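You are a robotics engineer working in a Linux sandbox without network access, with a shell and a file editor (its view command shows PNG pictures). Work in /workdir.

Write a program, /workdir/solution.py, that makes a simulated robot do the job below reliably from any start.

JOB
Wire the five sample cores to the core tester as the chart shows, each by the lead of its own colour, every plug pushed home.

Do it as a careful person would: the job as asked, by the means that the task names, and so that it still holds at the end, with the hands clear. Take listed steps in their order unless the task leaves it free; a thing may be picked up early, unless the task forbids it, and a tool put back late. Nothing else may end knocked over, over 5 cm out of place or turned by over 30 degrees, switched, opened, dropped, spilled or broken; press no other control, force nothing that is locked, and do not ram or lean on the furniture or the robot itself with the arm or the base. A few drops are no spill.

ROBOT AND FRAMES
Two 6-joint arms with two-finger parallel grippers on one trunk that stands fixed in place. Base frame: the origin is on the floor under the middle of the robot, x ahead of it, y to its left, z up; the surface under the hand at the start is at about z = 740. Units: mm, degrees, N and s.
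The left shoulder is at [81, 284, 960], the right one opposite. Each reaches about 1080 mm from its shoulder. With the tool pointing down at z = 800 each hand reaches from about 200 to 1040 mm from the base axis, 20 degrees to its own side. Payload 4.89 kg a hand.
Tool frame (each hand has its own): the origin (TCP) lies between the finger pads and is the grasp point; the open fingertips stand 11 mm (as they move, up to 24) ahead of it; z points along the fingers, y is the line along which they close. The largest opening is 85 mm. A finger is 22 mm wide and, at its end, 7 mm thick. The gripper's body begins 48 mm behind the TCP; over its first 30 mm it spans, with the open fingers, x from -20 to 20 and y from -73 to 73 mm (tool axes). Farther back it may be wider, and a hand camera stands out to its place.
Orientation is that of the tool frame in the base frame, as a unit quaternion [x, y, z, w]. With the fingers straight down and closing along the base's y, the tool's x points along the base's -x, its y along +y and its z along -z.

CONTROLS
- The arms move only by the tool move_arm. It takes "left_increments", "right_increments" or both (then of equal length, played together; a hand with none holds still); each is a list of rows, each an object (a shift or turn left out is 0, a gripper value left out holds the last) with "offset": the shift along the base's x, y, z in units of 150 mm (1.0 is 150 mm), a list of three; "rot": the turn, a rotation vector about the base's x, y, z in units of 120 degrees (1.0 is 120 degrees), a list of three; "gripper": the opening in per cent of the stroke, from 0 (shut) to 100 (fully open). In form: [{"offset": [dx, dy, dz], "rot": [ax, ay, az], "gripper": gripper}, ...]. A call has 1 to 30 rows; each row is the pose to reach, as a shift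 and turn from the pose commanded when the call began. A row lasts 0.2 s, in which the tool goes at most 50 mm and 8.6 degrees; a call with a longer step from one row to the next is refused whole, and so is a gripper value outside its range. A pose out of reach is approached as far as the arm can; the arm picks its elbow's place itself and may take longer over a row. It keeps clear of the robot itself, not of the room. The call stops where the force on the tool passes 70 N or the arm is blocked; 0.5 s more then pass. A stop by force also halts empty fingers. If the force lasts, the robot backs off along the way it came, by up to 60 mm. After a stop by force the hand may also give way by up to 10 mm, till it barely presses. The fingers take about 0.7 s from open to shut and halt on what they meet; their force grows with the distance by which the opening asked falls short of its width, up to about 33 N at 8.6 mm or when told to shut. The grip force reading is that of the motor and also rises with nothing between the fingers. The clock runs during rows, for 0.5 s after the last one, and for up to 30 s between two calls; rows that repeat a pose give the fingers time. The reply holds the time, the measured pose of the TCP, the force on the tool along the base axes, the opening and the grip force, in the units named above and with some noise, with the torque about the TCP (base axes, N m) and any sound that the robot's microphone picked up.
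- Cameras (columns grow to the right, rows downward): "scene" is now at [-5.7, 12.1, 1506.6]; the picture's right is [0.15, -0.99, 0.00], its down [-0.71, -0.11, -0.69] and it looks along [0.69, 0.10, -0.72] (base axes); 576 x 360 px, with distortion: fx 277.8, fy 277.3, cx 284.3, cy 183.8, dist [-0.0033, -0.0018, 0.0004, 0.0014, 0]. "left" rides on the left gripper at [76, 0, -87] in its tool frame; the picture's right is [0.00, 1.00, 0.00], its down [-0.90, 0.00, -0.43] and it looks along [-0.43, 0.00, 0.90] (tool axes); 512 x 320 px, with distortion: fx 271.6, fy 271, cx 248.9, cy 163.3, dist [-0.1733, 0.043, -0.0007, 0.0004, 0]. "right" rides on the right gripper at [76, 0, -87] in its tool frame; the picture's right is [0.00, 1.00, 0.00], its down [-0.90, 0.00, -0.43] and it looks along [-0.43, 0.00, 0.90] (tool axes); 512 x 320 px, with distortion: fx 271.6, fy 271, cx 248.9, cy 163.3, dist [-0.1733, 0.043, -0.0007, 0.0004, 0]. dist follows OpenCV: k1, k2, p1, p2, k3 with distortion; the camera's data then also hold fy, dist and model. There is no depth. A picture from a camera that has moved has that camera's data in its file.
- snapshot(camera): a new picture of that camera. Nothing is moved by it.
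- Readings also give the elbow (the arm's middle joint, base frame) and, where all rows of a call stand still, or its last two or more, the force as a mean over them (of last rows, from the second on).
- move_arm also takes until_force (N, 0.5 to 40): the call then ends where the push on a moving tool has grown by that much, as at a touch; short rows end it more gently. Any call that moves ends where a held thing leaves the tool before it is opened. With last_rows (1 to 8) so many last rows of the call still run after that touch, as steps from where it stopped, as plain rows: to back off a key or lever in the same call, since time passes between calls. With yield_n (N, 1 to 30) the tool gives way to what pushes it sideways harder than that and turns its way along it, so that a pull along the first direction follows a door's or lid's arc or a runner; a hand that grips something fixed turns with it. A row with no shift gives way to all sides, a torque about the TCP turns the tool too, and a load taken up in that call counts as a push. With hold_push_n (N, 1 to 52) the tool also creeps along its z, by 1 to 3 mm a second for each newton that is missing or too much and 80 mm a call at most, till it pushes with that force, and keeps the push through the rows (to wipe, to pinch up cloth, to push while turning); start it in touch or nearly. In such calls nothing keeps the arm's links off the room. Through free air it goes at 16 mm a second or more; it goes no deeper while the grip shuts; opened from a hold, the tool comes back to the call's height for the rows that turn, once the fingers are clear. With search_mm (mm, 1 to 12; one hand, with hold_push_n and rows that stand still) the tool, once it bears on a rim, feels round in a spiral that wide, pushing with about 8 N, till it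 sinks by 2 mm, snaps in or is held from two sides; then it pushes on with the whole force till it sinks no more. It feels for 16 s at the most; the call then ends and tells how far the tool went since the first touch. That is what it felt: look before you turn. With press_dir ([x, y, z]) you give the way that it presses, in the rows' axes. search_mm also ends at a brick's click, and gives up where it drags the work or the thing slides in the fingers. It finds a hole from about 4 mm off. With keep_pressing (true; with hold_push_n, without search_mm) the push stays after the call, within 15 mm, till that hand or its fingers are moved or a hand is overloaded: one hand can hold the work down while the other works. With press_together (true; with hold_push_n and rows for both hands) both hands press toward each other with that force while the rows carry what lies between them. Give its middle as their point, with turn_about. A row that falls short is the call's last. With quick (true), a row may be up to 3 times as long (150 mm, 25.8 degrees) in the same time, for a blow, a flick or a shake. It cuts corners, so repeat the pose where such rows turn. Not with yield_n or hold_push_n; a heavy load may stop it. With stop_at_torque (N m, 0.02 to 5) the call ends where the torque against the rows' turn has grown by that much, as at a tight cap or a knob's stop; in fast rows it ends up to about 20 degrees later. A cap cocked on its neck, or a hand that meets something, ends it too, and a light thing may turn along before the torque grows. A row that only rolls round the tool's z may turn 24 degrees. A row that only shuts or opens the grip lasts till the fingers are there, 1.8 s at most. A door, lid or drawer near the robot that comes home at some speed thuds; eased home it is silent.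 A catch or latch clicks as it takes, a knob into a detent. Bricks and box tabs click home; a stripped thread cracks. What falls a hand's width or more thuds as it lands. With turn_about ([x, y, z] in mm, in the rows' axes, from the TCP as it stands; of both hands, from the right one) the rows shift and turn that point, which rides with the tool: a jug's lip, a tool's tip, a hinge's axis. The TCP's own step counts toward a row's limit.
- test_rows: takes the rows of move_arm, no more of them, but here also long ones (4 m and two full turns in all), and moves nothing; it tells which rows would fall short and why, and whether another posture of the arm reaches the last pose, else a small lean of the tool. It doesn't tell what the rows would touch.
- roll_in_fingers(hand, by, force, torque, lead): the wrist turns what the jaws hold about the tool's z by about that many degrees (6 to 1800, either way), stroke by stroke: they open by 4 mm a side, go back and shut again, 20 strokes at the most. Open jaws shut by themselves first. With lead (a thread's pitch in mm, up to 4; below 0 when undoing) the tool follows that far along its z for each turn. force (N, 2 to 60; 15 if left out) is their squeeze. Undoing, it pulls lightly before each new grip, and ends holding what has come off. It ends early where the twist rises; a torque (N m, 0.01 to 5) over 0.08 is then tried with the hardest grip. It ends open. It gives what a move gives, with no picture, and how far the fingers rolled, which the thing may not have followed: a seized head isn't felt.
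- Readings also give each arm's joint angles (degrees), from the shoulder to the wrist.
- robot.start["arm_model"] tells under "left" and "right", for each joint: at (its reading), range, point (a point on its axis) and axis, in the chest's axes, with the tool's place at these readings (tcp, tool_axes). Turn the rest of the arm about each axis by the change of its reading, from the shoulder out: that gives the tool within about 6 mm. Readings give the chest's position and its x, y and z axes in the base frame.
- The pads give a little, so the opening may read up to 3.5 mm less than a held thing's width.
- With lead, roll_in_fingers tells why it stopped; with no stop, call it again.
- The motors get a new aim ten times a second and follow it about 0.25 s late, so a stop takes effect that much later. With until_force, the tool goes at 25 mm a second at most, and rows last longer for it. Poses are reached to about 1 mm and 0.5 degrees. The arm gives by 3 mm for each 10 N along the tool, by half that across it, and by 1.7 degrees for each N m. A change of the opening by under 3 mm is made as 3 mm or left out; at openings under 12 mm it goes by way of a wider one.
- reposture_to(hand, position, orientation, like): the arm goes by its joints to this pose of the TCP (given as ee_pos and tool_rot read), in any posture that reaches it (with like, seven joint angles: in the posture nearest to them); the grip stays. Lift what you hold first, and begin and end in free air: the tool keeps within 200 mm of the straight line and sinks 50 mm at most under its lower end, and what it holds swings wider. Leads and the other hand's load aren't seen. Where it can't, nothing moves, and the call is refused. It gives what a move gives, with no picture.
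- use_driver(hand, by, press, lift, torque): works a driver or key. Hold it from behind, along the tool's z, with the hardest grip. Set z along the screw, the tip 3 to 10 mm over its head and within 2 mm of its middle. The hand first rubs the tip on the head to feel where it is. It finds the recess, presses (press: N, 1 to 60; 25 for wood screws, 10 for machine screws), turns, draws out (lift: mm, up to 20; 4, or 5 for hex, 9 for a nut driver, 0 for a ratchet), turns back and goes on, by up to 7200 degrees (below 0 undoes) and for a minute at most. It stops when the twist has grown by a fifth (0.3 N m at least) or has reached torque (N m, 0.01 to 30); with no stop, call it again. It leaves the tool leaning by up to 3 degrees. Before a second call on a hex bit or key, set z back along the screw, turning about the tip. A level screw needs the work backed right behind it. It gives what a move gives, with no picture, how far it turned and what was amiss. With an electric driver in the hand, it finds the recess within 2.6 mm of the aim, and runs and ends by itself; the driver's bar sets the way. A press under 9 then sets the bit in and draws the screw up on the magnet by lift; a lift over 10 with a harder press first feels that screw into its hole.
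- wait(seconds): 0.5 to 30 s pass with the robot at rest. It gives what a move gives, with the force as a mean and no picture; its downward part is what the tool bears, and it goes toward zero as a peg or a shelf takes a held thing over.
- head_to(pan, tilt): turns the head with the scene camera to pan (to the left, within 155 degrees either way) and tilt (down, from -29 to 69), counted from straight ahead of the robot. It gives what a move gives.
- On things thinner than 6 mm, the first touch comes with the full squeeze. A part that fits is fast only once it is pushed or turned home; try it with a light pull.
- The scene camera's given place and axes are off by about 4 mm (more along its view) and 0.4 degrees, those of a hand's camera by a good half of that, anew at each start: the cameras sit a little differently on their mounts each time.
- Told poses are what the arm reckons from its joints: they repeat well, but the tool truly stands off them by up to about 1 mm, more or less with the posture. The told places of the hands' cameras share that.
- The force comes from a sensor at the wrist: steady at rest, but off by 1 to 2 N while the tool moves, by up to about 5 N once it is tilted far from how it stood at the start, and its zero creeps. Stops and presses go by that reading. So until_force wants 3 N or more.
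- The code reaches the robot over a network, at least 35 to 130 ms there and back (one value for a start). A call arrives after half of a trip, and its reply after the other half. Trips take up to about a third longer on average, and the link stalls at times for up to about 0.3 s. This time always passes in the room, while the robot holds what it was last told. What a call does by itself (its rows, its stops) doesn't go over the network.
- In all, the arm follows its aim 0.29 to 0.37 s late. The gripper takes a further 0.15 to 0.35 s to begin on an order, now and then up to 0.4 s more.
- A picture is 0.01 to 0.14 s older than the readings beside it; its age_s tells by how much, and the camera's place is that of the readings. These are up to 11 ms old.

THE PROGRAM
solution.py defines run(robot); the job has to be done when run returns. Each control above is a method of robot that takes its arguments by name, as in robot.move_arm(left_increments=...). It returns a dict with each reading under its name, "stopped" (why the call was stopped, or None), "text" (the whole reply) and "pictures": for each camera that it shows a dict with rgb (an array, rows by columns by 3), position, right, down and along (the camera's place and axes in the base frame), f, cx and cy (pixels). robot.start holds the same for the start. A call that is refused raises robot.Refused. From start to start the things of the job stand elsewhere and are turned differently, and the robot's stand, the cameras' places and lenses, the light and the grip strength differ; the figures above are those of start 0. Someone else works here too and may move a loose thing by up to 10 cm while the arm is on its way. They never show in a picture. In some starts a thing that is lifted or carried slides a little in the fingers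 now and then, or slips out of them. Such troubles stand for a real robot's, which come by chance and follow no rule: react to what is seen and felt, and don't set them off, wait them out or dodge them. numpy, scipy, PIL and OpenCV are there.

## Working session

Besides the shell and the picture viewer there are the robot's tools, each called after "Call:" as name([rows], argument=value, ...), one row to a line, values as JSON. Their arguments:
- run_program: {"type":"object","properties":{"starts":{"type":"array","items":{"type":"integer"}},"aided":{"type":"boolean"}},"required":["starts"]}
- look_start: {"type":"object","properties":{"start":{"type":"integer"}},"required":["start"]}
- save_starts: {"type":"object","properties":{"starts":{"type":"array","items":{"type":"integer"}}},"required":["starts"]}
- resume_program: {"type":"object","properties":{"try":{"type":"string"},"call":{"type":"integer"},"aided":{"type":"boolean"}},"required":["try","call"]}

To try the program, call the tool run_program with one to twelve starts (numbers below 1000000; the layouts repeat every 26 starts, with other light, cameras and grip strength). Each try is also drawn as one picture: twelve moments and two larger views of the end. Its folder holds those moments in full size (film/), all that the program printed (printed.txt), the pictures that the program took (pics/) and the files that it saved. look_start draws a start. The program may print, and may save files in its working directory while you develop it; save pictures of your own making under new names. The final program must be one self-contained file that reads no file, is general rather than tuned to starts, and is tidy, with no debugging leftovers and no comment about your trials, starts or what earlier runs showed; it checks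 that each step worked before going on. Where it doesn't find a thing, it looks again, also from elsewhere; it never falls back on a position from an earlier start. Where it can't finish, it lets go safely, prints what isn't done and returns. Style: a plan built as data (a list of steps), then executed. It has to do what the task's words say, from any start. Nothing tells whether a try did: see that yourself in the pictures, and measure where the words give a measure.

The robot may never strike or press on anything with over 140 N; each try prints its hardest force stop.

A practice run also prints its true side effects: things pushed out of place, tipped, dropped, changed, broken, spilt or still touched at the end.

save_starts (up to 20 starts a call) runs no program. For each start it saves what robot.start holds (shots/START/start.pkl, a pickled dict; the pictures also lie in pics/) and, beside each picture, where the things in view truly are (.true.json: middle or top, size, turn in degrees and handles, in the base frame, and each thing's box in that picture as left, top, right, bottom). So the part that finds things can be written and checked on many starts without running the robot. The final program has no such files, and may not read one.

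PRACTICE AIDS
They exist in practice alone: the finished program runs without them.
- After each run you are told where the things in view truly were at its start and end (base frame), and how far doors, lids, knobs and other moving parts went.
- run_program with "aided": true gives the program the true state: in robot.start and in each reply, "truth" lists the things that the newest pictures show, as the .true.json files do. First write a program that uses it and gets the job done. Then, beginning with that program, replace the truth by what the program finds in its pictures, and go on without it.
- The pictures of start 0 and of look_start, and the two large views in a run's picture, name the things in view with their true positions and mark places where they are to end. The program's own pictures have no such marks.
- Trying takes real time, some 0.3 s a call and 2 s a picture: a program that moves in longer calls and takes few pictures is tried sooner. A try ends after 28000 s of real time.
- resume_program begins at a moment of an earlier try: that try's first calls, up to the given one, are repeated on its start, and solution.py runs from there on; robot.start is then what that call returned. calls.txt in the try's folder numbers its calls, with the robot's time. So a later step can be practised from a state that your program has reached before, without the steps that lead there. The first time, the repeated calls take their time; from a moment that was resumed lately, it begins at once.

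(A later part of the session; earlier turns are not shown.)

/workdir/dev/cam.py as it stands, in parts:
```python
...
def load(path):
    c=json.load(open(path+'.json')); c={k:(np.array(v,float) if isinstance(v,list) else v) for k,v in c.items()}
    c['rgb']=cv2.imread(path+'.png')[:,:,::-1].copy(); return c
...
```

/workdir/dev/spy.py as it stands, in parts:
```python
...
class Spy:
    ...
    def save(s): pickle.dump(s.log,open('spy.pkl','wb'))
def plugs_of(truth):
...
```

Call:
run_program(starts=[3012,3013,3014,3015,3016,3017,3018,3019,3020,3021,3022,3023])

```text
start 3012: the program ran to its end; ended at 422 s after 210 calls; force stops 0; side effects: none; picture: runs/043_start3012/film.png
truly, at the start (base frame, mm): grey test lead middle [730.0, -64.0, 743.0]; test plug middle [648.0, 177.0, 747.0], turned 10.0 degrees; test plug middle [769.0, -316.0, 746.0], turned -178.0 degrees; green test lead middle [689.0, 113.0, 743.0]; test plug middle [676.0, 367.0, 746.0], turned 10.0 degrees; test plug middle [728.0, -132.0, 747.0], turned -144.0 degrees; brown test lead middle [732.0, -5.0, 743.0]; test plug middle [752.0, 250.0, 746.0], turned 179.0 degrees; test plug middle [696.0, -259.0, 746.0], turned -5.0 degrees; blue test lead middle [849.0, 157.0, 742.0]; test plug middle [861.0, 415.0, 746.0], turned 120.0 degrees; test plug middle [838.0, -100.0, 746.0], turned 0.0 degrees; black test lead middle [795.0, 87.0, 743.0]; test plug middle [792.0, 345.0, 746.0], turned 1.0 degrees; test plug middle [797.0, -171.0, 746.0], turned -180.0 degrees
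truly, at the end (base frame, mm): grey test lead middle [733.0, 22.0, 760.0]; test plug middle [863.0, 111.0, 785.0], turned -88.0 degrees; test plug middle [863.0, -75.0, 785.0], turned -95.0 degrees; green test lead middle [763.0, 13.0, 768.0]; test plug middle [863.0, 195.0, 785.0], turned 85.0 degrees; test plug middle [863.0, -159.0, 785.0], turned 93.0 degrees; brown test lead middle [737.0, 114.0, 760.0]; test plug middle [863.0, 237.0, 785.0], turned 85.0 degrees; test plug middle [863.0, 9.0, 785.0], turned 95.0 degrees; blue test lead middle [785.0, 81.0, 758.0]; test plug middle [863.0, 279.0, 785.0], turned 43.0 degrees; test plug middle [863.0, -117.0, 785.0], turned 98.0 degrees; black test lead middle [734.0, 55.0, 758.0]; test plug middle [863.0, 153.0, 785.0], turned 52.0 degrees; test plug middle [863.0, -33.0, 785.0], turned -104.0 degrees
The chart shows brown to 1, black to 2, grey to 3, blue to 4, green to 5.
All five cores are wired.

start 3013: the program ran to its end; ended at 420 s after 205 calls; force stops 0; side effects: none; picture: runs/043_start3013/film.png
truly, at the start (base frame, mm): grey test lead middle [638.0, -23.0, 742.0]; test plug middle [613.0, 234.0, 746.0], turned 128.0 degrees; test plug middle [663.0, -280.0, 746.0], turned 8.0 degrees; green test lead middle [677.0, 8.0, 743.0]; test plug middle [649.0, 265.0, 746.0], turned 7.0 degrees; test plug middle [702.0, -249.0, 746.0], turned -175.0 degrees; brown test lead middle [728.0, -70.0, 743.0]; test plug middle [729.0, 188.0, 746.0], turned 0.0 degrees; test plug middle [725.0, -328.0, 746.0], turned 179.0 degrees; blue test lead middle [855.0, 23.0, 742.0]; test plug middle [845.0, 281.0, 746.0], turned 124.0 degrees; test plug middle [864.0, -235.0, 746.0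], turned 5.0 degrees; black test lead middle [781.0, 70.0, 743.0]; test plug middle [794.0, 328.0, 746.0], turned -3.0 degrees; test plug middle [765.0, -187.0, 746.0], turned 176.0 degrees
truly, at the end (base frame, mm): grey test lead middle [733.0, 14.0, 761.0]; test plug middle [863.0, 111.0, 785.0], turned -89.0 degrees; test plug middle [863.0, -75.0, 785.0], turned 92.0 degrees; green test lead middle [762.0, 17.0, 770.0]; test plug middle [863.0, 195.0, 785.0], turned 96.0 degrees; test plug middle [863.0, -159.0, 785.0], turned -115.0 degrees; brown test lead middle [737.0, 119.0, 761.0]; test plug middle [863.0, 237.0, 785.0], turned -88.0 degrees; test plug middle [863.0, 9.0, 785.0], turned -98.0 degrees; blue test lead middle [786.0, 81.0, 759.0]; test plug middle [863.0, 279.0, 785.0], turned 87.0 degrees; test plug middle [863.0, -117.0, 785.0], turned 91.0 degrees; black test lead middle [734.0, 52.0, 759.0]; test plug middle [863.0, 153.0, 785.0], turned -94.0 degrees; test plug middle [863.0, -33.0, 785.0], turned 96.0 degrees
The chart shows brown to 1, black to 2, grey to 3, blue to 4, green to 5.
All five cores are wired.

start 3014: the program ran to its end; ended at 436 s after 205 calls; force stops 0; side effects: none; picture: runs/043_start3014/film.png
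truly, at the start (base frame, mm): grey test lead middle [667.0, -95.0, 743.0]; test plug middle [616.0, 158.0, 746.0], turned 4.0 degrees; test plug middle [729.0, -345.0, 746.0], turned -169.0 degrees; green test lead middle [689.0, 14.0, 743.0]; test plug middle [704.0, 270.0, 746.0], turned -4.0 degrees; test plug middle [664.0, -242.0, 746.0], turned 179.0 degrees; brown test lead middle [738.0, 36.0, 743.0]; test plug middle [747.0, 294.0, 746.0], turned -2.0 degrees; test plug middle [727.0, -222.0, 746.0], turned 177.0 degrees; blue test lead middle [781.0, 80.0, 742.0]; test plug middle [783.0, 338.0, 746.0], turned 122.0 degrees; test plug middle [779.0, -178.0, 746.0], turned 2.0 degrees; black test lead middle [831.0, 26.0, 743.0]; test plug middle [834.0, 284.0, 746.0], turned 0.0 degrees; test plug middle [826.0, -232.0, 746.0], turned 179.0 degrees
truly, at the end (base frame, mm): grey test lead middle [733.0, 13.0, 761.0]; test plug middle [863.0, 111.0, 785.0], turned -88.0 degrees; test plug middle [863.0, -75.0, 785.0], turned -92.0 degrees; green test lead middle [761.0, 16.0, 770.0]; test plug middle [863.0, 195.0, 785.0], turned -80.0 degrees; test plug middle [863.0, -159.0, 785.0], turned 121.0 degrees; brown test lead middle [737.0, 118.0, 762.0]; test plug middle [863.0, 237.0, 785.0], turned -83.0 degrees; test plug middle [863.0, 9.0, 785.0], turned -105.0 degrees; blue test lead middle [780.0, 81.0, 770.0]; test plug middle [863.0, 279.0, 785.0], turned 57.0 degrees; test plug middle [863.0, -117.0, 785.0], turned 95.0 degrees; black test lead middle [734.0, 54.0, 757.0]; test plug middle [863.0, 153.0, 785.0], turned 85.0 degrees; test plug middle [863.0, -33.0, 785.0], turned 121.0 degrees
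The chart shows brown to 1, black to 2, grey to 3, blue to 4, green to 5.
All five cores are wired.

start 3015: the program ran to its end; ended at 435 s after 210 calls; force stops 0; side effects: none; picture: runs/043_start3015/film.png
truly, at the start (base frame, mm): grey test lead middle [666.0, 86.0, 742.0]; test plug middle [660.0, 344.0, 746.0], turned 124.0 degrees; test plug middle [672.0, -171.0, 746.0], turned 4.0 degrees; green test lead middle [699.0, 31.0, 743.0]; test plug middle [692.0, 289.0, 746.0], turned 2.0 degrees; test plug middle [705.0, -227.0, 746.0], turned -179.0 degrees; brown test lead middle [740.0, 74.0, 743.0]; test plug middle [739.0, 332.0, 746.0], turned 1.0 degrees; test plug middle [739.0, -184.0, 746.0], turned 179.0 degrees; blue test lead middle [815.0, 165.0, 742.0]; test plug middle [786.0, 421.0, 746.0], turned 62.0 degrees; test plug middle [844.0, -92.0, 746.0], turned 9.0 degrees; black test lead middle [797.0, -42.0, 743.0]; test plug middle [802.0, 216.0, 746.0], turned -1.0 degrees; test plug middle [789.0, -300.0, 746.0], turned 178.0 degrees
truly, at the end (base frame, mm): grey test lead middle [733.0, 14.0, 761.0]; test plug middle [863.0, 111.0, 785.0], turned -62.0 degrees; test plug middle [863.0, -75.0, 785.0], turned -152.0 degrees; green test lead middle [761.0, 16.0, 770.0]; test plug middle [863.0, 195.0, 785.0], turned -84.0 degrees; test plug middle [863.0, -159.0, 785.0], turned -130.0 degrees; brown test lead middle [737.0, 117.0, 762.0]; test plug middle [863.0, 237.0, 785.0], turned -17.0 degrees; test plug middle [863.0, 9.0, 785.0], turned 143.0 degrees; blue test lead middle [780.0, 81.0, 770.0]; test plug middle [863.0, 279.0, 785.0], turned -70.0 degrees; test plug middle [863.0, -117.0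, 785.0], turned 96.0 degrees; black test lead middle [734.0, 55.0, 757.0]; test plug middle [863.0, 153.0, 785.0], turned -86.0 degrees; test plug middle [863.0, -33.0, 785.0], turned -93.0 degrees
The chart shows brown to 1, black to 2, grey to 3, blue to 4, green to 5.
All five cores are wired.

start 3016: the program ran to its end; ended at 411 s after 200 calls; force stops 0; side effects: none; picture: runs/043_start3016/film.png
truly, at the start (base frame, mm): grey test lead middle [625.0, -19.0, 742.0]; test plug middle [622.0, 239.0, 746.0], turned 123.0 degrees; test plug middle [629.0, -277.0, 746.0], turned 3.0 degrees; green test lead middle [690.0, 133.0, 743.0]; test plug middle [687.0, 391.0, 746.0], turned 1.0 degrees; test plug middle [692.0, -125.0, 746.0], turned 180.0 degrees; brown test lead middle [788.0, 139.0, 743.0]; test plug middle [857.0, 385.0, 746.0], turned -12.0 degrees; test plug middle [725.0, -108.0, 746.0], turned 176.0 degrees; blue test lead middle [755.0, 110.0, 743.0]; test plug middle [742.0, 366.0, 746.0], turned -177.0 degrees; test plug middle [785.0, -145.0, 746.0], turned 7.0 degrees; black test lead middle [789.0, -12.0, 744.0]; test plug middle [779.0, 225.0, 747.0], turned 11.0 degrees; test plug middle [736.0, -257.0, 746.0], turned 176.0 degrees
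truly, at the end (base frame, mm): grey test lead middle [733.0, 15.0, 762.0]; test plug middle [863.0, 111.0, 785.0], turned -88.0 degrees; test plug middle [863.0, -75.0, 785.0], turned 157.0 degrees; green test lead middle [761.0, 17.0, 771.0]; test plug middle [863.0, 195.0, 785.0], turned -80.0 degrees; test plug middle [863.0, -159.0, 785.0], turned -95.0 degrees; brown test lead middle [737.0, 118.0, 760.0]; test plug middle [863.0, 237.0, 785.0], turned -84.0 degrees; test plug middle [863.0, 9.0, 785.0], turned -94.0 degrees; blue test lead middle [779.0, 81.0, 772.0]; test plug middle [863.0, 279.0, 785.0], turned -79.0 degrees; test plug middle [863.0, -117.0, 785.0], turned -130.0 degrees; black test lead middle [734.0, 56.0, 758.0]; test plug middle [863.0, 153.0, 785.0], turned -87.0 degrees; test plug middle [863.0, -33.0, 785.0], turned -93.0 degrees
The chart shows brown to 1, black to 2, grey to 3, blue to 4, green to 5.
All five cores are wired.

start 3017: the program ran to its end; ended at 607 s after 273 calls; force stops 0; side effects: none; picture: runs/043_start3017/film.png
truly, at the start (base frame, mm): grey test lead middle [630.0, 18.0, 742.0]; test plug middle [641.0, 275.0, 746.0], turned 120.0 degrees; test plug middle [619.0, -240.0, 746.0], turned 0.0 degrees; green test lead middle [788.0, 223.0, 743.0]; test plug middle [747.0, 478.0, 746.0], turned 9.0 degrees; test plug middle [817.0, -33.0, 746.0], turned -179.0 degrees; brown test lead middle [696.0, -14.0, 743.0]; test plug middle [732.0, 242.0, 746.0], turned -8.0 degrees; test plug middle [658.0, -269.0, 746.0], turned 171.0 degrees; blue test lead middle [812.0, 186.0, 743.0]; test plug middle [844.0, 440.0, 746.0], turned -7.0 degrees; test plug middle [780.0, -68.0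, 746.0], turned 177.0 degrees; black test lead middle [846.0, -29.0, 743.0]; test plug middle [840.0, 229.0, 746.0], turned 1.0 degrees; test plug middle [847.0, -287.0, 746.0], turned -180.0 degrees
truly, at the end (base frame, mm): grey test lead middle [733.0, 64.0, 761.0]; test plug middle [863.0, 161.0, 785.0], turned -66.0 degrees; test plug middle [863.0, -25.0, 785.0], turned 130.0 degrees; green test lead middle [766.0, 65.0, 758.0]; test plug middle [863.0, 245.0, 785.0], turned -85.0 degrees; test plug middle [863.0, -109.0, 785.0], turned -104.0 degrees; brown test lead middle [737.0, 169.0, 761.0]; test plug middle [863.0, 287.0, 785.0], turned -84.0 degrees; test plug middle [863.0, 59.0, 785.0], turned -117.0 degrees; blue test lead middle [781.0, 131.0, 765.0]; test plug middle [863.0, 329.0, 785.0], turned 83.0 degrees; test plug middle [863.0, -67.0, 785.0], turned -126.0 degrees; black test lead middle [734.0, 100.0, 758.0]; test plug middle [863.0, 17.0, 785.0], turned 89.0 degrees; test plug middle [863.0, 203.0, 785.0], turned 91.0 degrees
The chart shows brown to 1, black to 2, grey to 3, blue to 4, green to 5.
pick_up: the black plug is not where it was seen
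All five cores are wired.

start 3018: the program ran to its end; ended at 442 s after 215 calls; force stops 0; side effects: none; picture: runs/043_start3018/film.png
truly, at the start (base frame, mm): grey test lead middle [631.0, 107.0, 742.0]; test plug middle [652.0, 364.0, 746.0], turned 118.0 degrees; test plug middle [609.0, -150.0, 746.0], turned -2.0 degrees; green test lead middle [672.0, 148.0, 743.0]; test plug middle [697.0, 404.0, 746.0], turned -5.0 degrees; test plug middle [645.0, -109.0, 746.0], turned 174.0 degrees; brown test lead middle [694.0, 76.0, 743.0]; test plug middle [725.0, 332.0, 746.0], turned -7.0 degrees; test plug middle [660.0, -180.0, 746.0], turned 172.0 degrees; blue test lead middle [852.0, 139.0, 742.0]; test plug middle [860.0, 396.0, 746.0], turned 121.0 degrees; test plug middle [844.0, -119.0, 746.0], turned 1.0 degrees; black test lead middle [767.0, 102.0, 743.0]; test plug middle [820.0, 355.0, 746.0], turned -12.0 degrees; test plug middle [712.0, -150.0, 746.0], turned 167.0 degrees
truly, at the end (base frame, mm): grey test lead middle [733.0, 63.0, 761.0]; test plug middle [863.0, 161.0, 785.0], turned -3.0 degrees; test plug middle [863.0, -25.0, 785.0], turned -105.0 degrees; green test lead middle [761.0, 66.0, 770.0]; test plug middle [863.0, 245.0, 785.0], turned 28.0 degrees; test plug middle [863.0, -109.0, 785.0], turned 118.0 degrees; brown test lead middle [737.0, 169.0, 762.0]; test plug middle [863.0, 287.0, 785.0], turned -86.0 degrees; test plug middle [863.0, 59.0, 785.0], turned -94.0 degrees; blue test lead middle [780.0, 131.0, 770.0]; test plug middle [863.0, 329.0, 785.0], turned 83.0 degrees; test plug middle [863.0, -67.0, 785.0], turned 93.0 degrees; black test lead middle [734.0, 104.0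, 757.0]; test plug middle [863.0, 203.0, 785.0], turned 84.0 degrees; test plug middle [863.0, 17.0, 785.0], turned -106.0 degrees
The chart shows brown to 1, black to 2, grey to 3, blue to 4, green to 5.
All five cores are wired.

start 3019: the program ran to its end; ended at 512 s after 242 calls; force stops 0; side effects: none; picture: runs/043_start3019/film.png
truly, at the start (base frame, mm): grey test lead middle [795.0, 5.0, 742.0]; test plug middle [862.0, 253.0, 746.0], turned 158.0 degrees; test plug middle [731.0, -244.0, 746.0], turned -13.0 degrees; green test lead middle [630.0, 111.0, 743.0]; test plug middle [610.0, 368.0, 746.0], turned 5.0 degrees; test plug middle [647.0, -147.0, 746.0], turned -176.0 degrees; brown test lead middle [740.0, 205.0, 743.0]; test plug middle [747.0, 463.0, 746.0], turned -1.0 degrees; test plug middle [731.0, -53.0, 746.0], turned 178.0 degrees; blue test lead middle [756.0, 115.0, 743.0]; test plug middle [768.0, 373.0, 746.0], turned -2.0 degrees; test plug middle [743.0, -142.0, 746.0], turned 177.0 degrees; black test lead middle [786.0, 50.0, 743.0]; test plug middle [802.0, 307.0, 746.0], turned -4.0 degrees; test plug middle [778.0, -206.0, 746.0], turned 170.0 degrees
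truly, at the end (base frame, mm): grey test lead middle [734.0, 119.0, 759.0]; test plug middle [863.0, 25.0, 785.0], turned -84.0 degrees; test plug middle [863.0, 211.0, 785.0], turned -95.0 degrees; green test lead middle [762.0, 116.0, 768.0]; test plug middle [863.0, 295.0, 785.0], turned -71.0 degrees; test plug middle [863.0, -59.0, 785.0], turned -97.0 degrees; brown test lead middle [738.0, 215.0, 760.0]; test plug middle [863.0, 337.0, 785.0], turned -83.0 degrees; test plug middle [863.0, 109.0, 785.0], turned -100.0 degrees; blue test lead middle [778.0, 182.0, 773.0]; test plug middle [863.0, 379.0, 785.0], turned -40.0 degrees; test plug middle [863.0, -17.0, 785.0], turned -99.0 degrees; black test lead middle [733.0, 156.0, 758.0]; test plug middle [863.0, 253.0, 785.0], turned -85.0 degrees; test plug middle [862.0, 67.0, 785.0], turned -90.0 degrees
The chart shows brown to 1, black to 2, grey to 3, blue to 4, green to 5.
All five cores are wired.

start 3020: the program ran to its end; ended at 446 s after 215 calls; force stops 0; side effects: none; picture: runs/043_start3020/film.png
truly, at the start (base frame, mm): grey test lead middle [632.0, 26.0, 742.0]; test plug middle [617.0, 283.0, 746.0], turned 14.0 degrees; test plug middle [648.0, -232.0, 746.0], turned 11.0 degrees; green test lead middle [662.0, 148.0, 743.0]; test plug middle [695.0, 403.0, 746.0], turned -7.0 degrees; test plug middle [627.0, -108.0, 747.0], turned 177.0 degrees; brown test lead middle [745.0, 25.0, 743.0]; test plug middle [748.0, 282.0, 746.0], turned 180.0 degrees; test plug middle [749.0, -233.0, 746.0], turned -1.0 degrees; blue test lead middle [799.0, 190.0, 742.0]; test plug middle [763.0, 445.0, 746.0], turned 20.0 degrees; test plug middle [834.0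, -66.0, 746.0], turned 20.0 degrees; black test lead middle [753.0, -22.0, 744.0]; test plug middle [828.0, 225.0, 747.0], turned 163.0 degrees; test plug middle [696.0, -273.0, 746.0], turned -13.0 degrees
truly, at the end (base frame, mm): grey test lead middle [732.0, 64.0, 763.0]; test plug middle [863.0, 161.0, 785.0], turned -83.0 degrees; test plug middle [863.0, -25.0, 785.0], turned -94.0 degrees; green test lead middle [762.0, 66.0, 767.0]; test plug middle [863.0, 245.0, 785.0], turned -88.0 degrees; test plug middle [863.0, -109.0, 785.0], turned -92.0 degrees; brown test lead middle [737.0, 169.0, 761.0]; test plug middle [863.0, 287.0, 785.0], turned -84.0 degrees; test plug middle [863.0, 59.0, 785.0], turned 109.0 degrees; blue test lead middle [781.0, 130.0, 770.0]; test plug middle [863.0, 329.0, 785.0], turned -73.0 degrees; test plug middle [863.0, -67.0, 785.0], turned 90.0 degrees; black test lead middle [735.0, 103.0, 756.0]; test plug middle [863.0, 203.0, 785.0], turned 90.0 degrees; test plug middle [863.0, 17.0, 785.0], turned 91.0 degrees
The chart shows brown to 1, black to 2, grey to 3, blue to 4, green to 5.
All five cores are wired.

start 3021: the program ran to its end; ended at 504 s after 228 calls; force stops 0; side effects: none; picture: runs/043_start3021/film.png
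truly, at the start (base frame, mm): grey test lead middle [755.0, -114.0, 743.0]; test plug middle [744.0, 143.0, 746.0], turned 7.0 degrees; test plug middle [754.0, -372.0, 746.0], turned 179.0 degrees; green test lead middle [800.0, 116.0, 743.0]; test plug middle [800.0, 371.0, 746.0], turned 173.0 degrees; test plug middle [856.0, -133.0, 746.0], turned 16.0 degrees; brown test lead middle [689.0, -17.0, 743.0]; test plug middle [636.0, 235.0, 746.0], turned 13.0 degrees; test plug middle [745.0, -268.0, 746.0], turned -173.0 degrees; blue test lead middle [744.0, -36.0, 742.0]; test plug middle [775.0, 217.0, 746.0], turned 164.0 degrees; test plug middle [690.0, -286.0, 746.0], turned 3.0 degrees; black test lead middle [823.0, -11.0, 743.0]; test plug middle [836.0, 246.0, 746.0], turned 178.0 degrees; test plug middle [819.0, -268.0, 746.0], turned 2.0 degrees
truly, at the end (base frame, mm): grey test lead middle [734.0, -37.0, 759.0]; test plug middle [863.0, 61.0, 785.0], turned -88.0 degrees; test plug middle [863.0, -125.0, 785.0], turned -101.0 degrees; green test lead middle [765.0, -35.0, 769.0]; test plug middle [863.0, -209.0, 785.0], turned -90.0 degrees; test plug middle [863.0, 145.0, 785.0], turned -90.0 degrees; brown test lead middle [737.0, 67.0, 761.0]; test plug middle [863.0, 187.0, 785.0], turned -84.0 degrees; test plug middle [863.0, -41.0, 785.0], turned -96.0 degrees; blue test lead middle [777.0, 31.0, 775.0]; test plug middle [863.0, 229.0, 785.0], turned -95.0 degrees; test plug middle [863.0, -167.0, 785.0], turned 87.0 degrees; black test lead middle [734.0, 12.0, 760.0]; test plug middle [863.0, 103.0, 785.0], turned -92.0 degrees; test plug middle [863.0, -83.0, 785.0], turned -87.0 degrees
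The chart shows brown to 1, black to 2, grey to 3, blue to 4, green to 5.
All five cores are wired.

start 3022: the program ran to its end; ended at 494 s after 239 calls; force stops 0; side effects: none; picture: runs/043_start3022/film.png
truly, at the start (base frame, mm): grey test lead middle [672.0, -72.0, 742.0]; test plug middle [682.0, 186.0, 746.0], turned 120.0 degrees; test plug middle [662.0, -330.0, 746.0], turned 1.0 degrees; green test lead middle [636.0, 47.0, 743.0]; test plug middle [643.0, 305.0, 746.0], turned -1.0 degrees; test plug middle [626.0, -211.0, 746.0], turned 178.0 degrees; brown test lead middle [844.0, -77.0, 743.0]; test plug middle [833.0, 180.0, 746.0], turned 3.0 degrees; test plug middle [852.0, -335.0, 746.0], turned -179.0 degrees; blue test lead middle [737.0, 79.0, 743.0]; test plug middle [768.0, 328.0, 746.0], turned 155.0 degrees; test plug middle [780.0, -173.0, 746.0], turned 11.0 degrees; black test lead middle [750.0, -14.0, 743.0]; test plug middle [798.0, 233.0, 746.0], turned 179.0 degrees; test plug middle [722.0, -258.0, 746.0], turned 15.0 degrees
truly, at the end (base frame, mm): grey test lead middle [733.0, 14.0, 761.0]; test plug middle [863.0, 111.0, 785.0], turned 82.0 degrees; test plug middle [863.0, -75.0, 785.0], turned 120.0 degrees; green test lead middle [762.0, 16.0, 770.0]; test plug middle [863.0, 195.0, 785.0], turned -85.0 degrees; test plug middle [863.0, -159.0, 785.0], turned -125.0 degrees; brown test lead middle [738.0, 117.0, 758.0]; test plug middle [863.0, 237.0, 785.0], turned -40.0 degrees; test plug middle [863.0, 9.0, 785.0], turned -93.0 degrees; blue test lead middle [780.0, 80.0, 770.0]; test plug middle [863.0, 279.0, 785.0], turned -62.0 degrees; test plug middle [863.0, -117.0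, 785.0], turned 152.0 degrees; black test lead middle [733.0, 57.0, 761.0]; test plug middle [863.0, 153.0, 785.0], turned 61.0 degrees; test plug middle [863.0, -33.0, 785.0], turned -104.0 degrees
The chart shows brown to 1, black to 2, grey to 3, blue to 4, green to 5.
All five cores are wired.

start 3023: the program ran to its end; ended at 520 s after 244 calls; force stops 0; side effects: none; picture: runs/043_start3023/film.png
truly, at the start (base frame, mm): grey test lead middle [631.0, 16.0, 742.0]; test plug middle [620.0, 274.0, 746.0], turned 125.0 degrees; test plug middle [642.0, -241.0, 746.0], turned 5.0 degrees; green test lead middle [675.0, 106.0, 743.0]; test plug middle [643.0, 362.0, 746.0], turned 7.0 degrees; test plug middle [714.0, -149.0, 747.0], turned -155.0 degrees; brown test lead middle [804.0, -79.0, 743.0]; test plug middle [719.0, 164.0, 747.0], turned 12.0 degrees; test plug middle [867.0, -329.0, 746.0], turned -168.0 degrees; blue test lead middle [729.0, 26.0, 742.0]; test plug middle [774.0, 280.0, 746.0], turned 153.0 degrees; test plug middle [683.0, -228.0, 746.0], turned -4.0 degrees; black test lead middle [805.0, 65.0, 743.0]; test plug middle [857.0, 316.0, 746.0], turned -9.0 degrees; test plug middle [768.0, -187.0, 746.0], turned -175.0 degrees
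truly, at the end (base frame, mm): grey test lead middle [734.0, 14.0, 760.0]; test plug middle [863.0, 111.0, 785.0], turned -78.0 degrees; test plug middle [863.0, -75.0, 785.0], turned -107.0 degrees; green test lead middle [762.0, 16.0, 768.0]; test plug middle [863.0, 195.0, 785.0], turned -82.0 degrees; test plug middle [863.0, -159.0, 785.0], turned 93.0 degrees; brown test lead middle [737.0, 118.0, 760.0]; test plug middle [863.0, 237.0, 785.0], turned -88.0 degrees; test plug middle [863.0, 9.0, 785.0], turned -93.0 degrees; blue test lead middle [779.0, 81.0, 774.0]; test plug middle [863.0, 279.0, 785.0], turned -84.0 degrees; test plug middle [863.0, -117.0, 785.0], turned -149.0 degrees; black test lead middle [734.0, 53.0, 758.0]; test plug middle [863.0, 153.0, 785.0], turned -81.0 degrees; test plug middle [863.0, -33.0, 785.0], turned -93.0 degrees
The chart shows brown to 1, black to 2, grey to 3, blue to 4, green to 5.
All five cores are wired.
```

```bash
cd /workdir; ls runs/043_start3019 runs/043_start3019/film; ls runs/043_start3017/pics | grep png | tr '\n' ' '
```

```text
runs/043_start3019:
calls.txt
film
film.png
pics
printed.txt
solution.py

runs/043_start3019/film:
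00_0s.png
01_25s.png
02_44s.png
03_88s.png
04_110s.png
05_157s.png
06_184s.png
07_237s.png
08_283s.png
09_363s.png
10_430s.png
11_512s.png
```

View /workdir/runs/043_start3019/film.png

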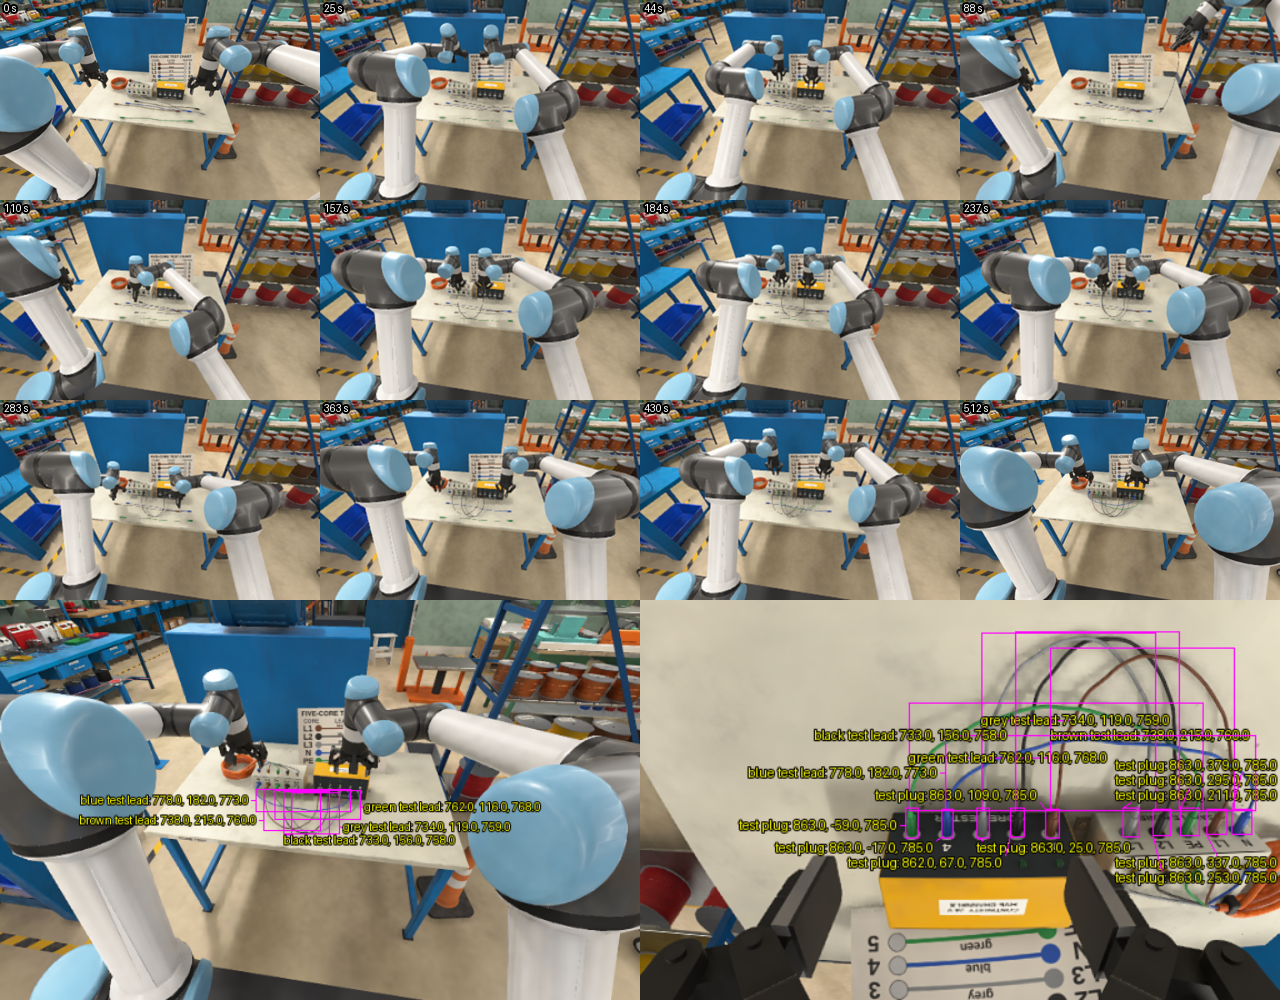

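```bash
cd /workdir; cat > tmp/p862.py <<'EOF'
import sys,glob,pickle,numpy as np; sys.path.insert(0,'dev')
from spy import plugs_of
from collections import Counter
C=Counter()
for f in sorted(glob.glob('runs/0[234]*/spy.pkl')):
    L=pickle.load(open(f,'rb')); hist={}
    for e in L:
        if e['name']=='snapshot': continue
        for c,P,yaw,tilt in plugs_of(e['reply'].get('truth')):
            if abs(P[2]-785)<3 and P[0]>857 and not any(g[0]==c for g in e['held'].values()):
                k=(c,int(round(P[1]/20))); h=hist.setdefault(k,[])
                if not h or h[-1][1]!=P[0]: h.append((e['n'],P[0],e['tag'].split('/')[-1]))
    for k,h in hist.items():
        C[h[-1][1]]+=1
        if any(x[1]!=863 for x in h): print(f[5:18],k,h[:8])
print(C)
EOF
python tmp/p862.py; python - <<'EOF'
from PIL import Image
import glob,os
fs=sorted(glob.glob('/workdir/runs/043_start3017/pics/*.png'))
print([os.path.basename(f)[:-4] for f in fs][19:50])
EOF
```

```text
027_start2071 ('black', 1) [(60, np.float64(863.0), 'withdraw'), (76, np.float64(862.0), 'withdraw')]
Counter({np.float64(863.0): 268, np.float64(862.0): 1})
['032_left', '033_right', '035_left', '036_right', '039_right', '054_left', '055_right', '057_left', '058_right', '061_right', '076_left', '077_right', '079_left', '080_right', '083_left', '089_left', '090_right', '093_left', '094_right', '097_right', '118_left', '119_right', '121_left', '122_right', '125_right', '129_left', '139_left', '140_right', '142_left', '143_right', '157_left']
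```

```bash
cd /workdir; awk '{printf "%s:%s%s ", $1,$2,($4=="snapshot"?"s":"")}' runs/043_start3019/calls.txt; echo; python - <<'EOF'
from PIL import Image
import glob,os
for run,names in (('043_start3017',['089_left','090_right','093_left','094_right','097_right','076_left','077_right','083_left']),):
    W=Image.new('RGB',(2050,1280))
    fs=sorted(glob.glob(f'/workdir/runs/{run}/pics/*.png'))[19:35]
    for i,f in enumerate(fs): W.paste(Image.open(f).convert('RGB'),(513*(i%4),320*(i//4)))
    W.save('/workdir/tmp/v.png')
EOF
```

```text
1:1.8 2:3.5 3:3.5s 4:3.6s 5:6.2 6:6.3s 7:6.3s 8:8.5 9:8.6s 10:8.8s 11:10.3 12:10.6s 13:10.6s 14:12.7 15:12.8s 16:12.8s 17:14.7 18:14.8s 19:14.8s 20:16.7 21:16.8s 22:16.8s 23:18.7 24:22.1 25:22.2s 26:25.1s 27:31.6 28:31.6s 29:31.7s 30:34.2 31:34.2s 32:34.3s 33:38.0 34:38.1s 35:38.1s 36:40.6 37:40.7s 38:40.8s 39:44.2 40:44.3s 41:44.4s 42:46.9 43:46.9s 44:47.0s 45:55.6 46:55.7s 47:57.5 48:60.3 49:61.7 50:62.8 51:81.6 52:84.3 53:88.0 54:91.5 55:98.2 56:101.8 57:104.5 58:106.2 59:108.2 60:110.0 61:114.8 62:118.9 63:119.0s 64:119.1s 65:121.6 66:121.6s 67:121.7s 68:127.4 69:127.5s 70:128.5 71:131.6 72:133.1 73:133.2s 74:134.1 75:137.3 76:138.7 77:139.9 78:141.2 79:156.9 80:160.7 81:160.7s 82:160.8s 83:162.7 84:162.8s 85:162.8s 86:165.4 87:168.8 88:171.7 89:174.1 90:175.9 91:177.4 92:178.4 93:180.2 94:182.3 95:184.0 96:188.8 97:191.6 98:191.6s 99:191.7s 100:194.2 101:194.2s 102:194.3s 103:200.4 104:200.4s 105:201.4 106:204.6 107:206.0 108:206.1s 109:207.0 110:210.2 111:211.7 112:212.9 113:220.0 114:237.3 115:241.1 116:241.2s 117:241.2s 118:243.2 119:243.2s 120:243.3s 121:245.9 122:249.5 123:253.0 124:255.4 125:257.9 126:259.7 127:262.1 128:264.0 129:266.2 130:267.9 131:272.5 132:274.6 133:274.6s 134:274.7s 135:277.2 136:277.2s 137:277.5s 138:283.4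 139:283.5s 140:284.4 141:287.5 142:288.9 143:289.0s 144:290.1 145:293.0 146:294.4 147:296.7 148:298.5 149:299.7 150:300.5 151:302.0 152:303.2 153:310.4 154:325.9 155:329.6 156:329.6s 157:329.7s 158:331.6 159:331.7s 160:331.7s 161:334.7 162:338.1 163:341.5 164:344.0 165:345.8 166:348.2 167:350.1 168:352.5 169:354.2 170:359.0 171:361.1 172:361.1s 173:361.2s 174:362.9 175:363.1s 176:363.1s 177:368.0 178:368.1s 179:368.9 180:372.1 181:373.5 182:373.6s 183:374.5 184:377.7 185:379.1 186:380.3 187:383.5 188:396.5 189:400.3 190:400.3s 191:400.4s 192:402.3 193:402.4s 194:402.4s 195:405.0 196:408.7 197:412.1 198:414.5 199:416.4 200:418.8 201:420.6 202:423.5 203:425.1 204:429.8 205:431.8 206:431.9s 207:431.9s 208:434.4 209:434.5s 210:434.6s 211:439.7 212:439.7s 213:440.7 214:443.8 215:445.3 216:445.3s 217:446.2 218:449.0 219:450.5 220:451.7 221:459.9 222:473.2 223:477.0 224:477.1s 225:477.1s 226:479.1 227:479.1s 228:479.1s 229:481.7 230:485.1 231:488.6 232:491.0 233:492.9 234:495.3 235:497.2 236:500.1 237:501.7 238:506.3 239:508.4 240:508.4s 241:508.5s 242:511.6 
```

View /workdir/tmp/v.png

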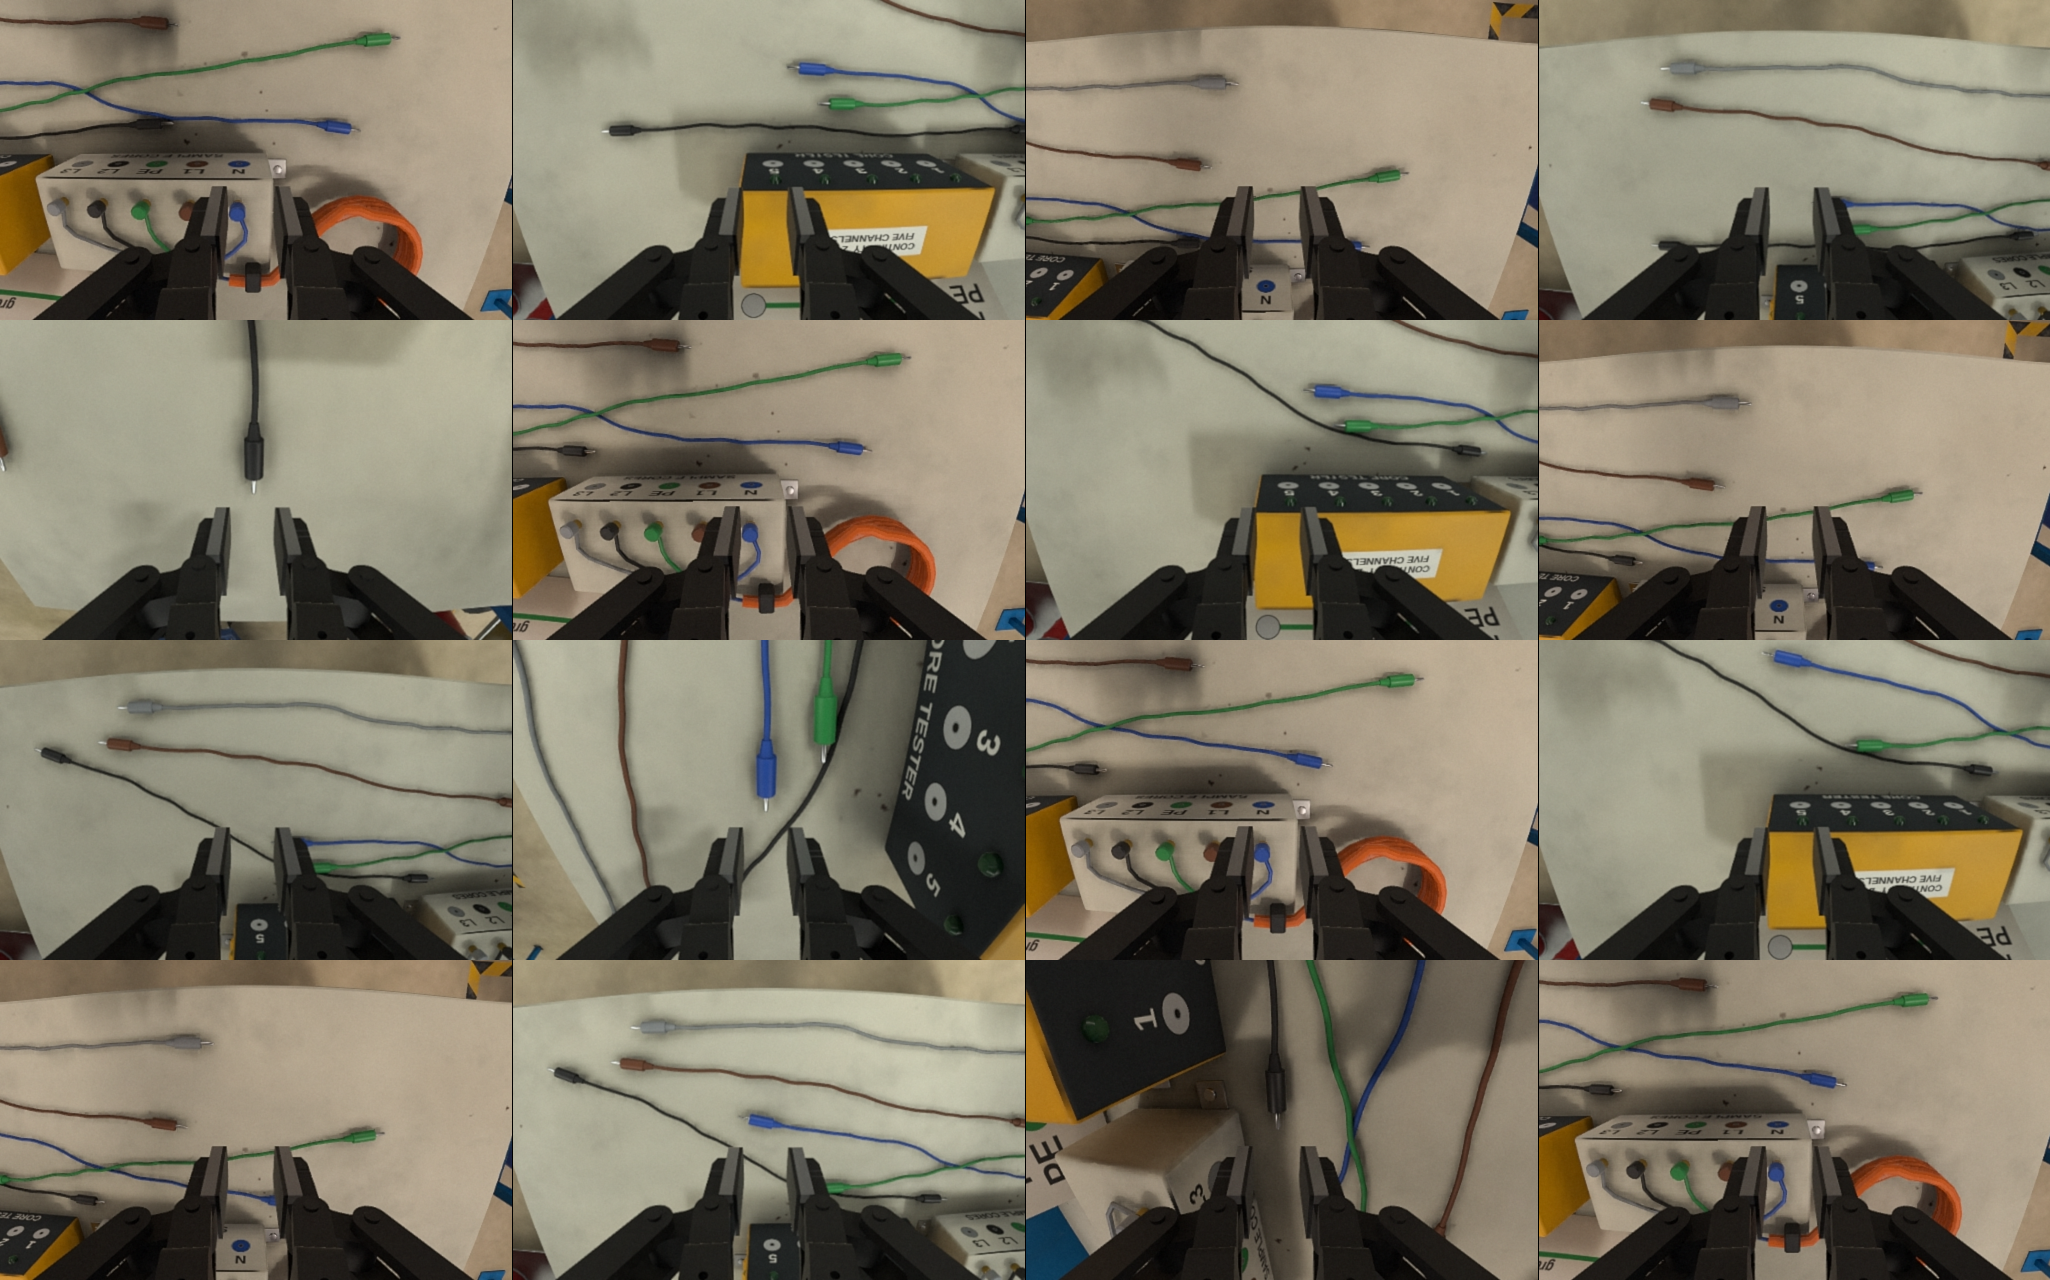

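```bash
cd /workdir; grep -n "^class Sight" dev/parts/1_vision.py; sed -n '/^def bench_mask/,/^class Survey/p' dev/parts/1_vision.py; cat dev/off.py
```

```text
413:class Sight:
def bench_mask(view, boxes):
    """The pixels that look at the bench: above the fingers in the picture, and not at a box."""
    height, width = view.rgb.shape[:2]
    mask = np.ones((height, width), np.uint8)
    mask[int(0.585 * height):] = 0
    for box in boxes:
        steps = grid(np.linspace(0, BOX_DEPTH, 8), np.linspace(-1, 1, 16) * BOX_HALF_WIDTH, [0, 40, 80, BOX_HEIGHT])
        corners = box.middle - SOCKET_HEIGHT * UP + steps @ np.array([box.inward, box.leftward, UP])
        pixels = view.project(corners).reshape(8, 16, 4, 2)
        ahead = (((corners - view.position) @ view.axes[:, 2]) > 20).reshape(8, 16, 4)
        for i, j in grid(range(7), range(15)):
            cell = pixels[i:i + 2, j:j + 2][ahead[i:i + 2, j:j + 2]]
            if len(cell) > 2:
                cv2.fillConvexPoly(mask, cv2.convexHull(np.round(cell).astype(np.int32)), 0)
    return mask > 0


def colour_maps(view, mask, scale):
    """For each lead colour, how much each pixel of a white-balanced view looks like it; scale is in pixels per mm."""
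    rgb = cv2.GaussianBlur(view.rgb, (0, 0), max(0.6, 0.5 * scale))
    window = np.ones((int(18 * scale) * 2 + 1,) * 2, np.uint8)
    ground = cv2.erode(np.where(mask, cv2.dilate(rgb.mean(2) * mask, window), np.float32(255)), window)
    light, red, blue = tint(rgb, ground[..., None])
    on_bench = cv2.blur(((red - blue > 0.12) & mask).astype(np.float32), window.shape) < 0.55
    maps = {"green": ramp(-(red + blue) / 2, 0.15, 0.4), "blue": ramp(blue - red / 2, 0.25, 0.6),
            "brown": ramp(red - blue / 2, 0.12, 0.3) * ramp(-light, 0.05, 0.25) * on_bench}
    neutral = 1 - np.max(list(maps.values()), axis=0)
    fringe = cv2.dilate(np.maximum(maps["blue"], maps["green"]), np.ones((3, 3), np.uint8))
    shadow = np.maximum(np.log((np.median(ground[mask]) + 8) / (ground + 8)), 0) if mask.any() else 0
    maps["black"] = ramp(0.35 * shadow - light, 0.55, 0.85) * neutral * on_bench
    maps["grey"] = ramp(blue - red, 0.04, 0.11) * ramp(blue - red, 0.4, 0.25) * ramp(-light, 0.8, 0.6) * (1 - fringe)
    return {colour: (image * mask).astype(np.float32) for colour, image in maps.items()}


def plug_pattern():
    """Rows of (along, across, cap, weight); cap is toward the side of a rim that a slanting view shows ahead."""
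    def rim(place, radius, sign):
        return [(place, radius * np.sin(a), sign * radius * np.cos(a)) for a in np.radians([-50, -25, 0, 25, 50])]

    def sides(places, radius):
        return [(s, side * radius, 0) for s in places for side in (-1, 1)]

    body = np.linspace(BODY_REAR + 1.5, BODY_FRONT - 1.5, 10)
    front_in = [(s - 1.3, t * 0.8, c) for s, t, c in rim(BODY_FRONT, PLUG_RADIUS, 1)]
    front_out = [(s + 1.3, t, c) for s, t, c in rim(BODY_FRONT, PLUG_RADIUS, 1) if abs(t) > 1]
    groups = [(sides(body, 5.2) + sides(body, 2), 0.5), (sides(body, 8) + sides(body, 9.5), -0.5),
              (front_in, 0.2), (front_out + sides([15, 18], 4.5), -0.2),
              (sides([-21, -24], 1.8) + sides([-28, -32, -36], 0.6), 0.3),
              (sides([-23, -26, -30], 6) + sides([-34], 5), -0.3)]
    return np.array([(*point, weight / len(points)) for points, weight in groups for point in points])


PLUG_PATTERN = plug_pattern()


def pattern_pixels(view, middles, axes, pattern):
    """Where pattern rows (along, across, cap) fall in the picture, for each pose of a plug."""
    sight = middles - view.position
    across = unit(np.cross(axes, sight))
    cap = np.cross(axes, across) * np.sign((axes * sight).sum(1, keepdims=True))
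    return view.project(middles[:, None] + pattern[:, :3] @ np.stack([axes, across, cap], 1))


def fit_lying_plug(view, image, colour, place):
    """The pose of a plug lying near a place that best matches a colour map."""
    state = np.array([place[0], place[1], 0.0])
    for steps in (grid(span(10, 2.5), span(10, 2.5), np.arange(0, 360, 12)),
                  grid(span(3, 1), span(3, 1), span(9, 3)), grid(span(1.2, 0.3), span(1.2, 0.3), span(3, 1))):
        poses = state + steps
        middles = np.c_[poses[:, :2], np.full(len(poses), LYING)]
        scores = sample(image, pattern_pixels(view, middles, heading(poses[:, 2]), PLUG_PATTERN)) @ PLUG_PATTERN[:, 3]
        state = poses[scores.argmax()]
    weights = np.maximum(scores - scores.max() + 0.02, 0)
    x, y, yaw = weights @ poses / weights.sum()
    return Plug(colour, np.array([x, y, LYING]), heading(yaw), float(scores.max()))


class Sight:
    """A picture of the bench, sorted by lead colour."""

    def __init__(self, view, boxes):
        centre = view.on_plane(view.matrix[:2, 2] * [1, 0.7], LYING * UP, UP)
        self.view, self.scale = view, view.matrix[0, 0] / np.linalg.norm(centre - view.position)
        self.mask = bench_mask(view, boxes)
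        self.maps = colour_maps(view, self.mask, self.scale)

    def shows(self, points):
        pixels = self.view.project(points)
        return self.view.holds(pixels) & (sample(self.mask.astype(np.float32), pixels) > 0.9)

    def likeness(self, colour, points):
        return sample(self.maps[colour], self.view.project(points))

    def plugs(self, colour):
        """The plugs of a colour that lie on the bench, best first."""
        fine, coarse = (cv2.GaussianBlur(self.maps[colour], (0, 0), size * self.scale) for size in (4, 12))
        bulk, found = fine - coarse, []
        for _ in range(8):
            _, peak, _, pixel = cv2.minMaxLoc(bulk)
            if peak < 0.28:
                break
            cv2.circle(bulk, pixel, int(18 * self.scale), 0, -1)
            plug = fit_lying_plug(self.view, self.maps[colour], colour, self.view.on_plane(pixel, LYING * UP, UP))
            if plug.score > 0.55 and self.shows(plug.at([BODY_FRONT + 5, BOOT_END])).all():
                found.append(plug)
        return distinct(found)


def distinct(plugs):
    """The plugs, best first, without those that lie where a better one does."""
    kept = []
    for plug in sorted(plugs, key=lambda p: -p.score):
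        if all(distance(plug, other) > (25 if other.colour == plug.colour else 11) for other in kept):
            kept.append(plug)
    return kept


def likeliest(plugs, count):
    """The best choice of so many plugs, or fewer, that one lead can join."""
    choices = [list(chosen) for size in range(count + 1) for chosen in combinations(plugs, size)
               if size < 2 or distance(*chosen) < LEAD_LENGTH + 15]
    return max(choices, key=lambda chosen: sum(plug.score for plug in chosen))


class Survey:
"""Offline helpers."""
import json,pickle,glob,cv2,numpy as np
def pic(path):
    c=json.load(open(path+'.json')); c['rgb']=cv2.imread(path+'.png')[:,:,::-1].copy(); return c
def shots(run):
    """(call number, camera, picture, last move reply, truth) for each snapshot of a spied run"""
    L=pickle.load(open(f'{run}/spy.pkl','rb')); files=[f[:-4] for f in sorted(glob.glob(f'{run}/pics/*.png'),key=lambda f:int(f.split('/')[-1].split('_')[0])) if '/000_' not in f]
    snaps=[e for e in L if e['name']=='snapshot']; files=files[len(files)-len(snaps):] if len(files)>len(snaps) else files
    out=[];last=None;i=0
    for e in L:
        if e['name']=='snapshot':
            out.append(dict(n=e['n'],cam=e['kw']['camera'],path=files[i],reply=last,truth=e['reply'].get('truth'),notes=e['notes'],tag=e.get('tag'))); i+=1
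        else: last=e['reply']
    return out
```

```bash
cd /workdir; printf 'def run(robot):\n    robot.snapshot(camera="scene")\n' > solution.py
```

```text
(no output)
```

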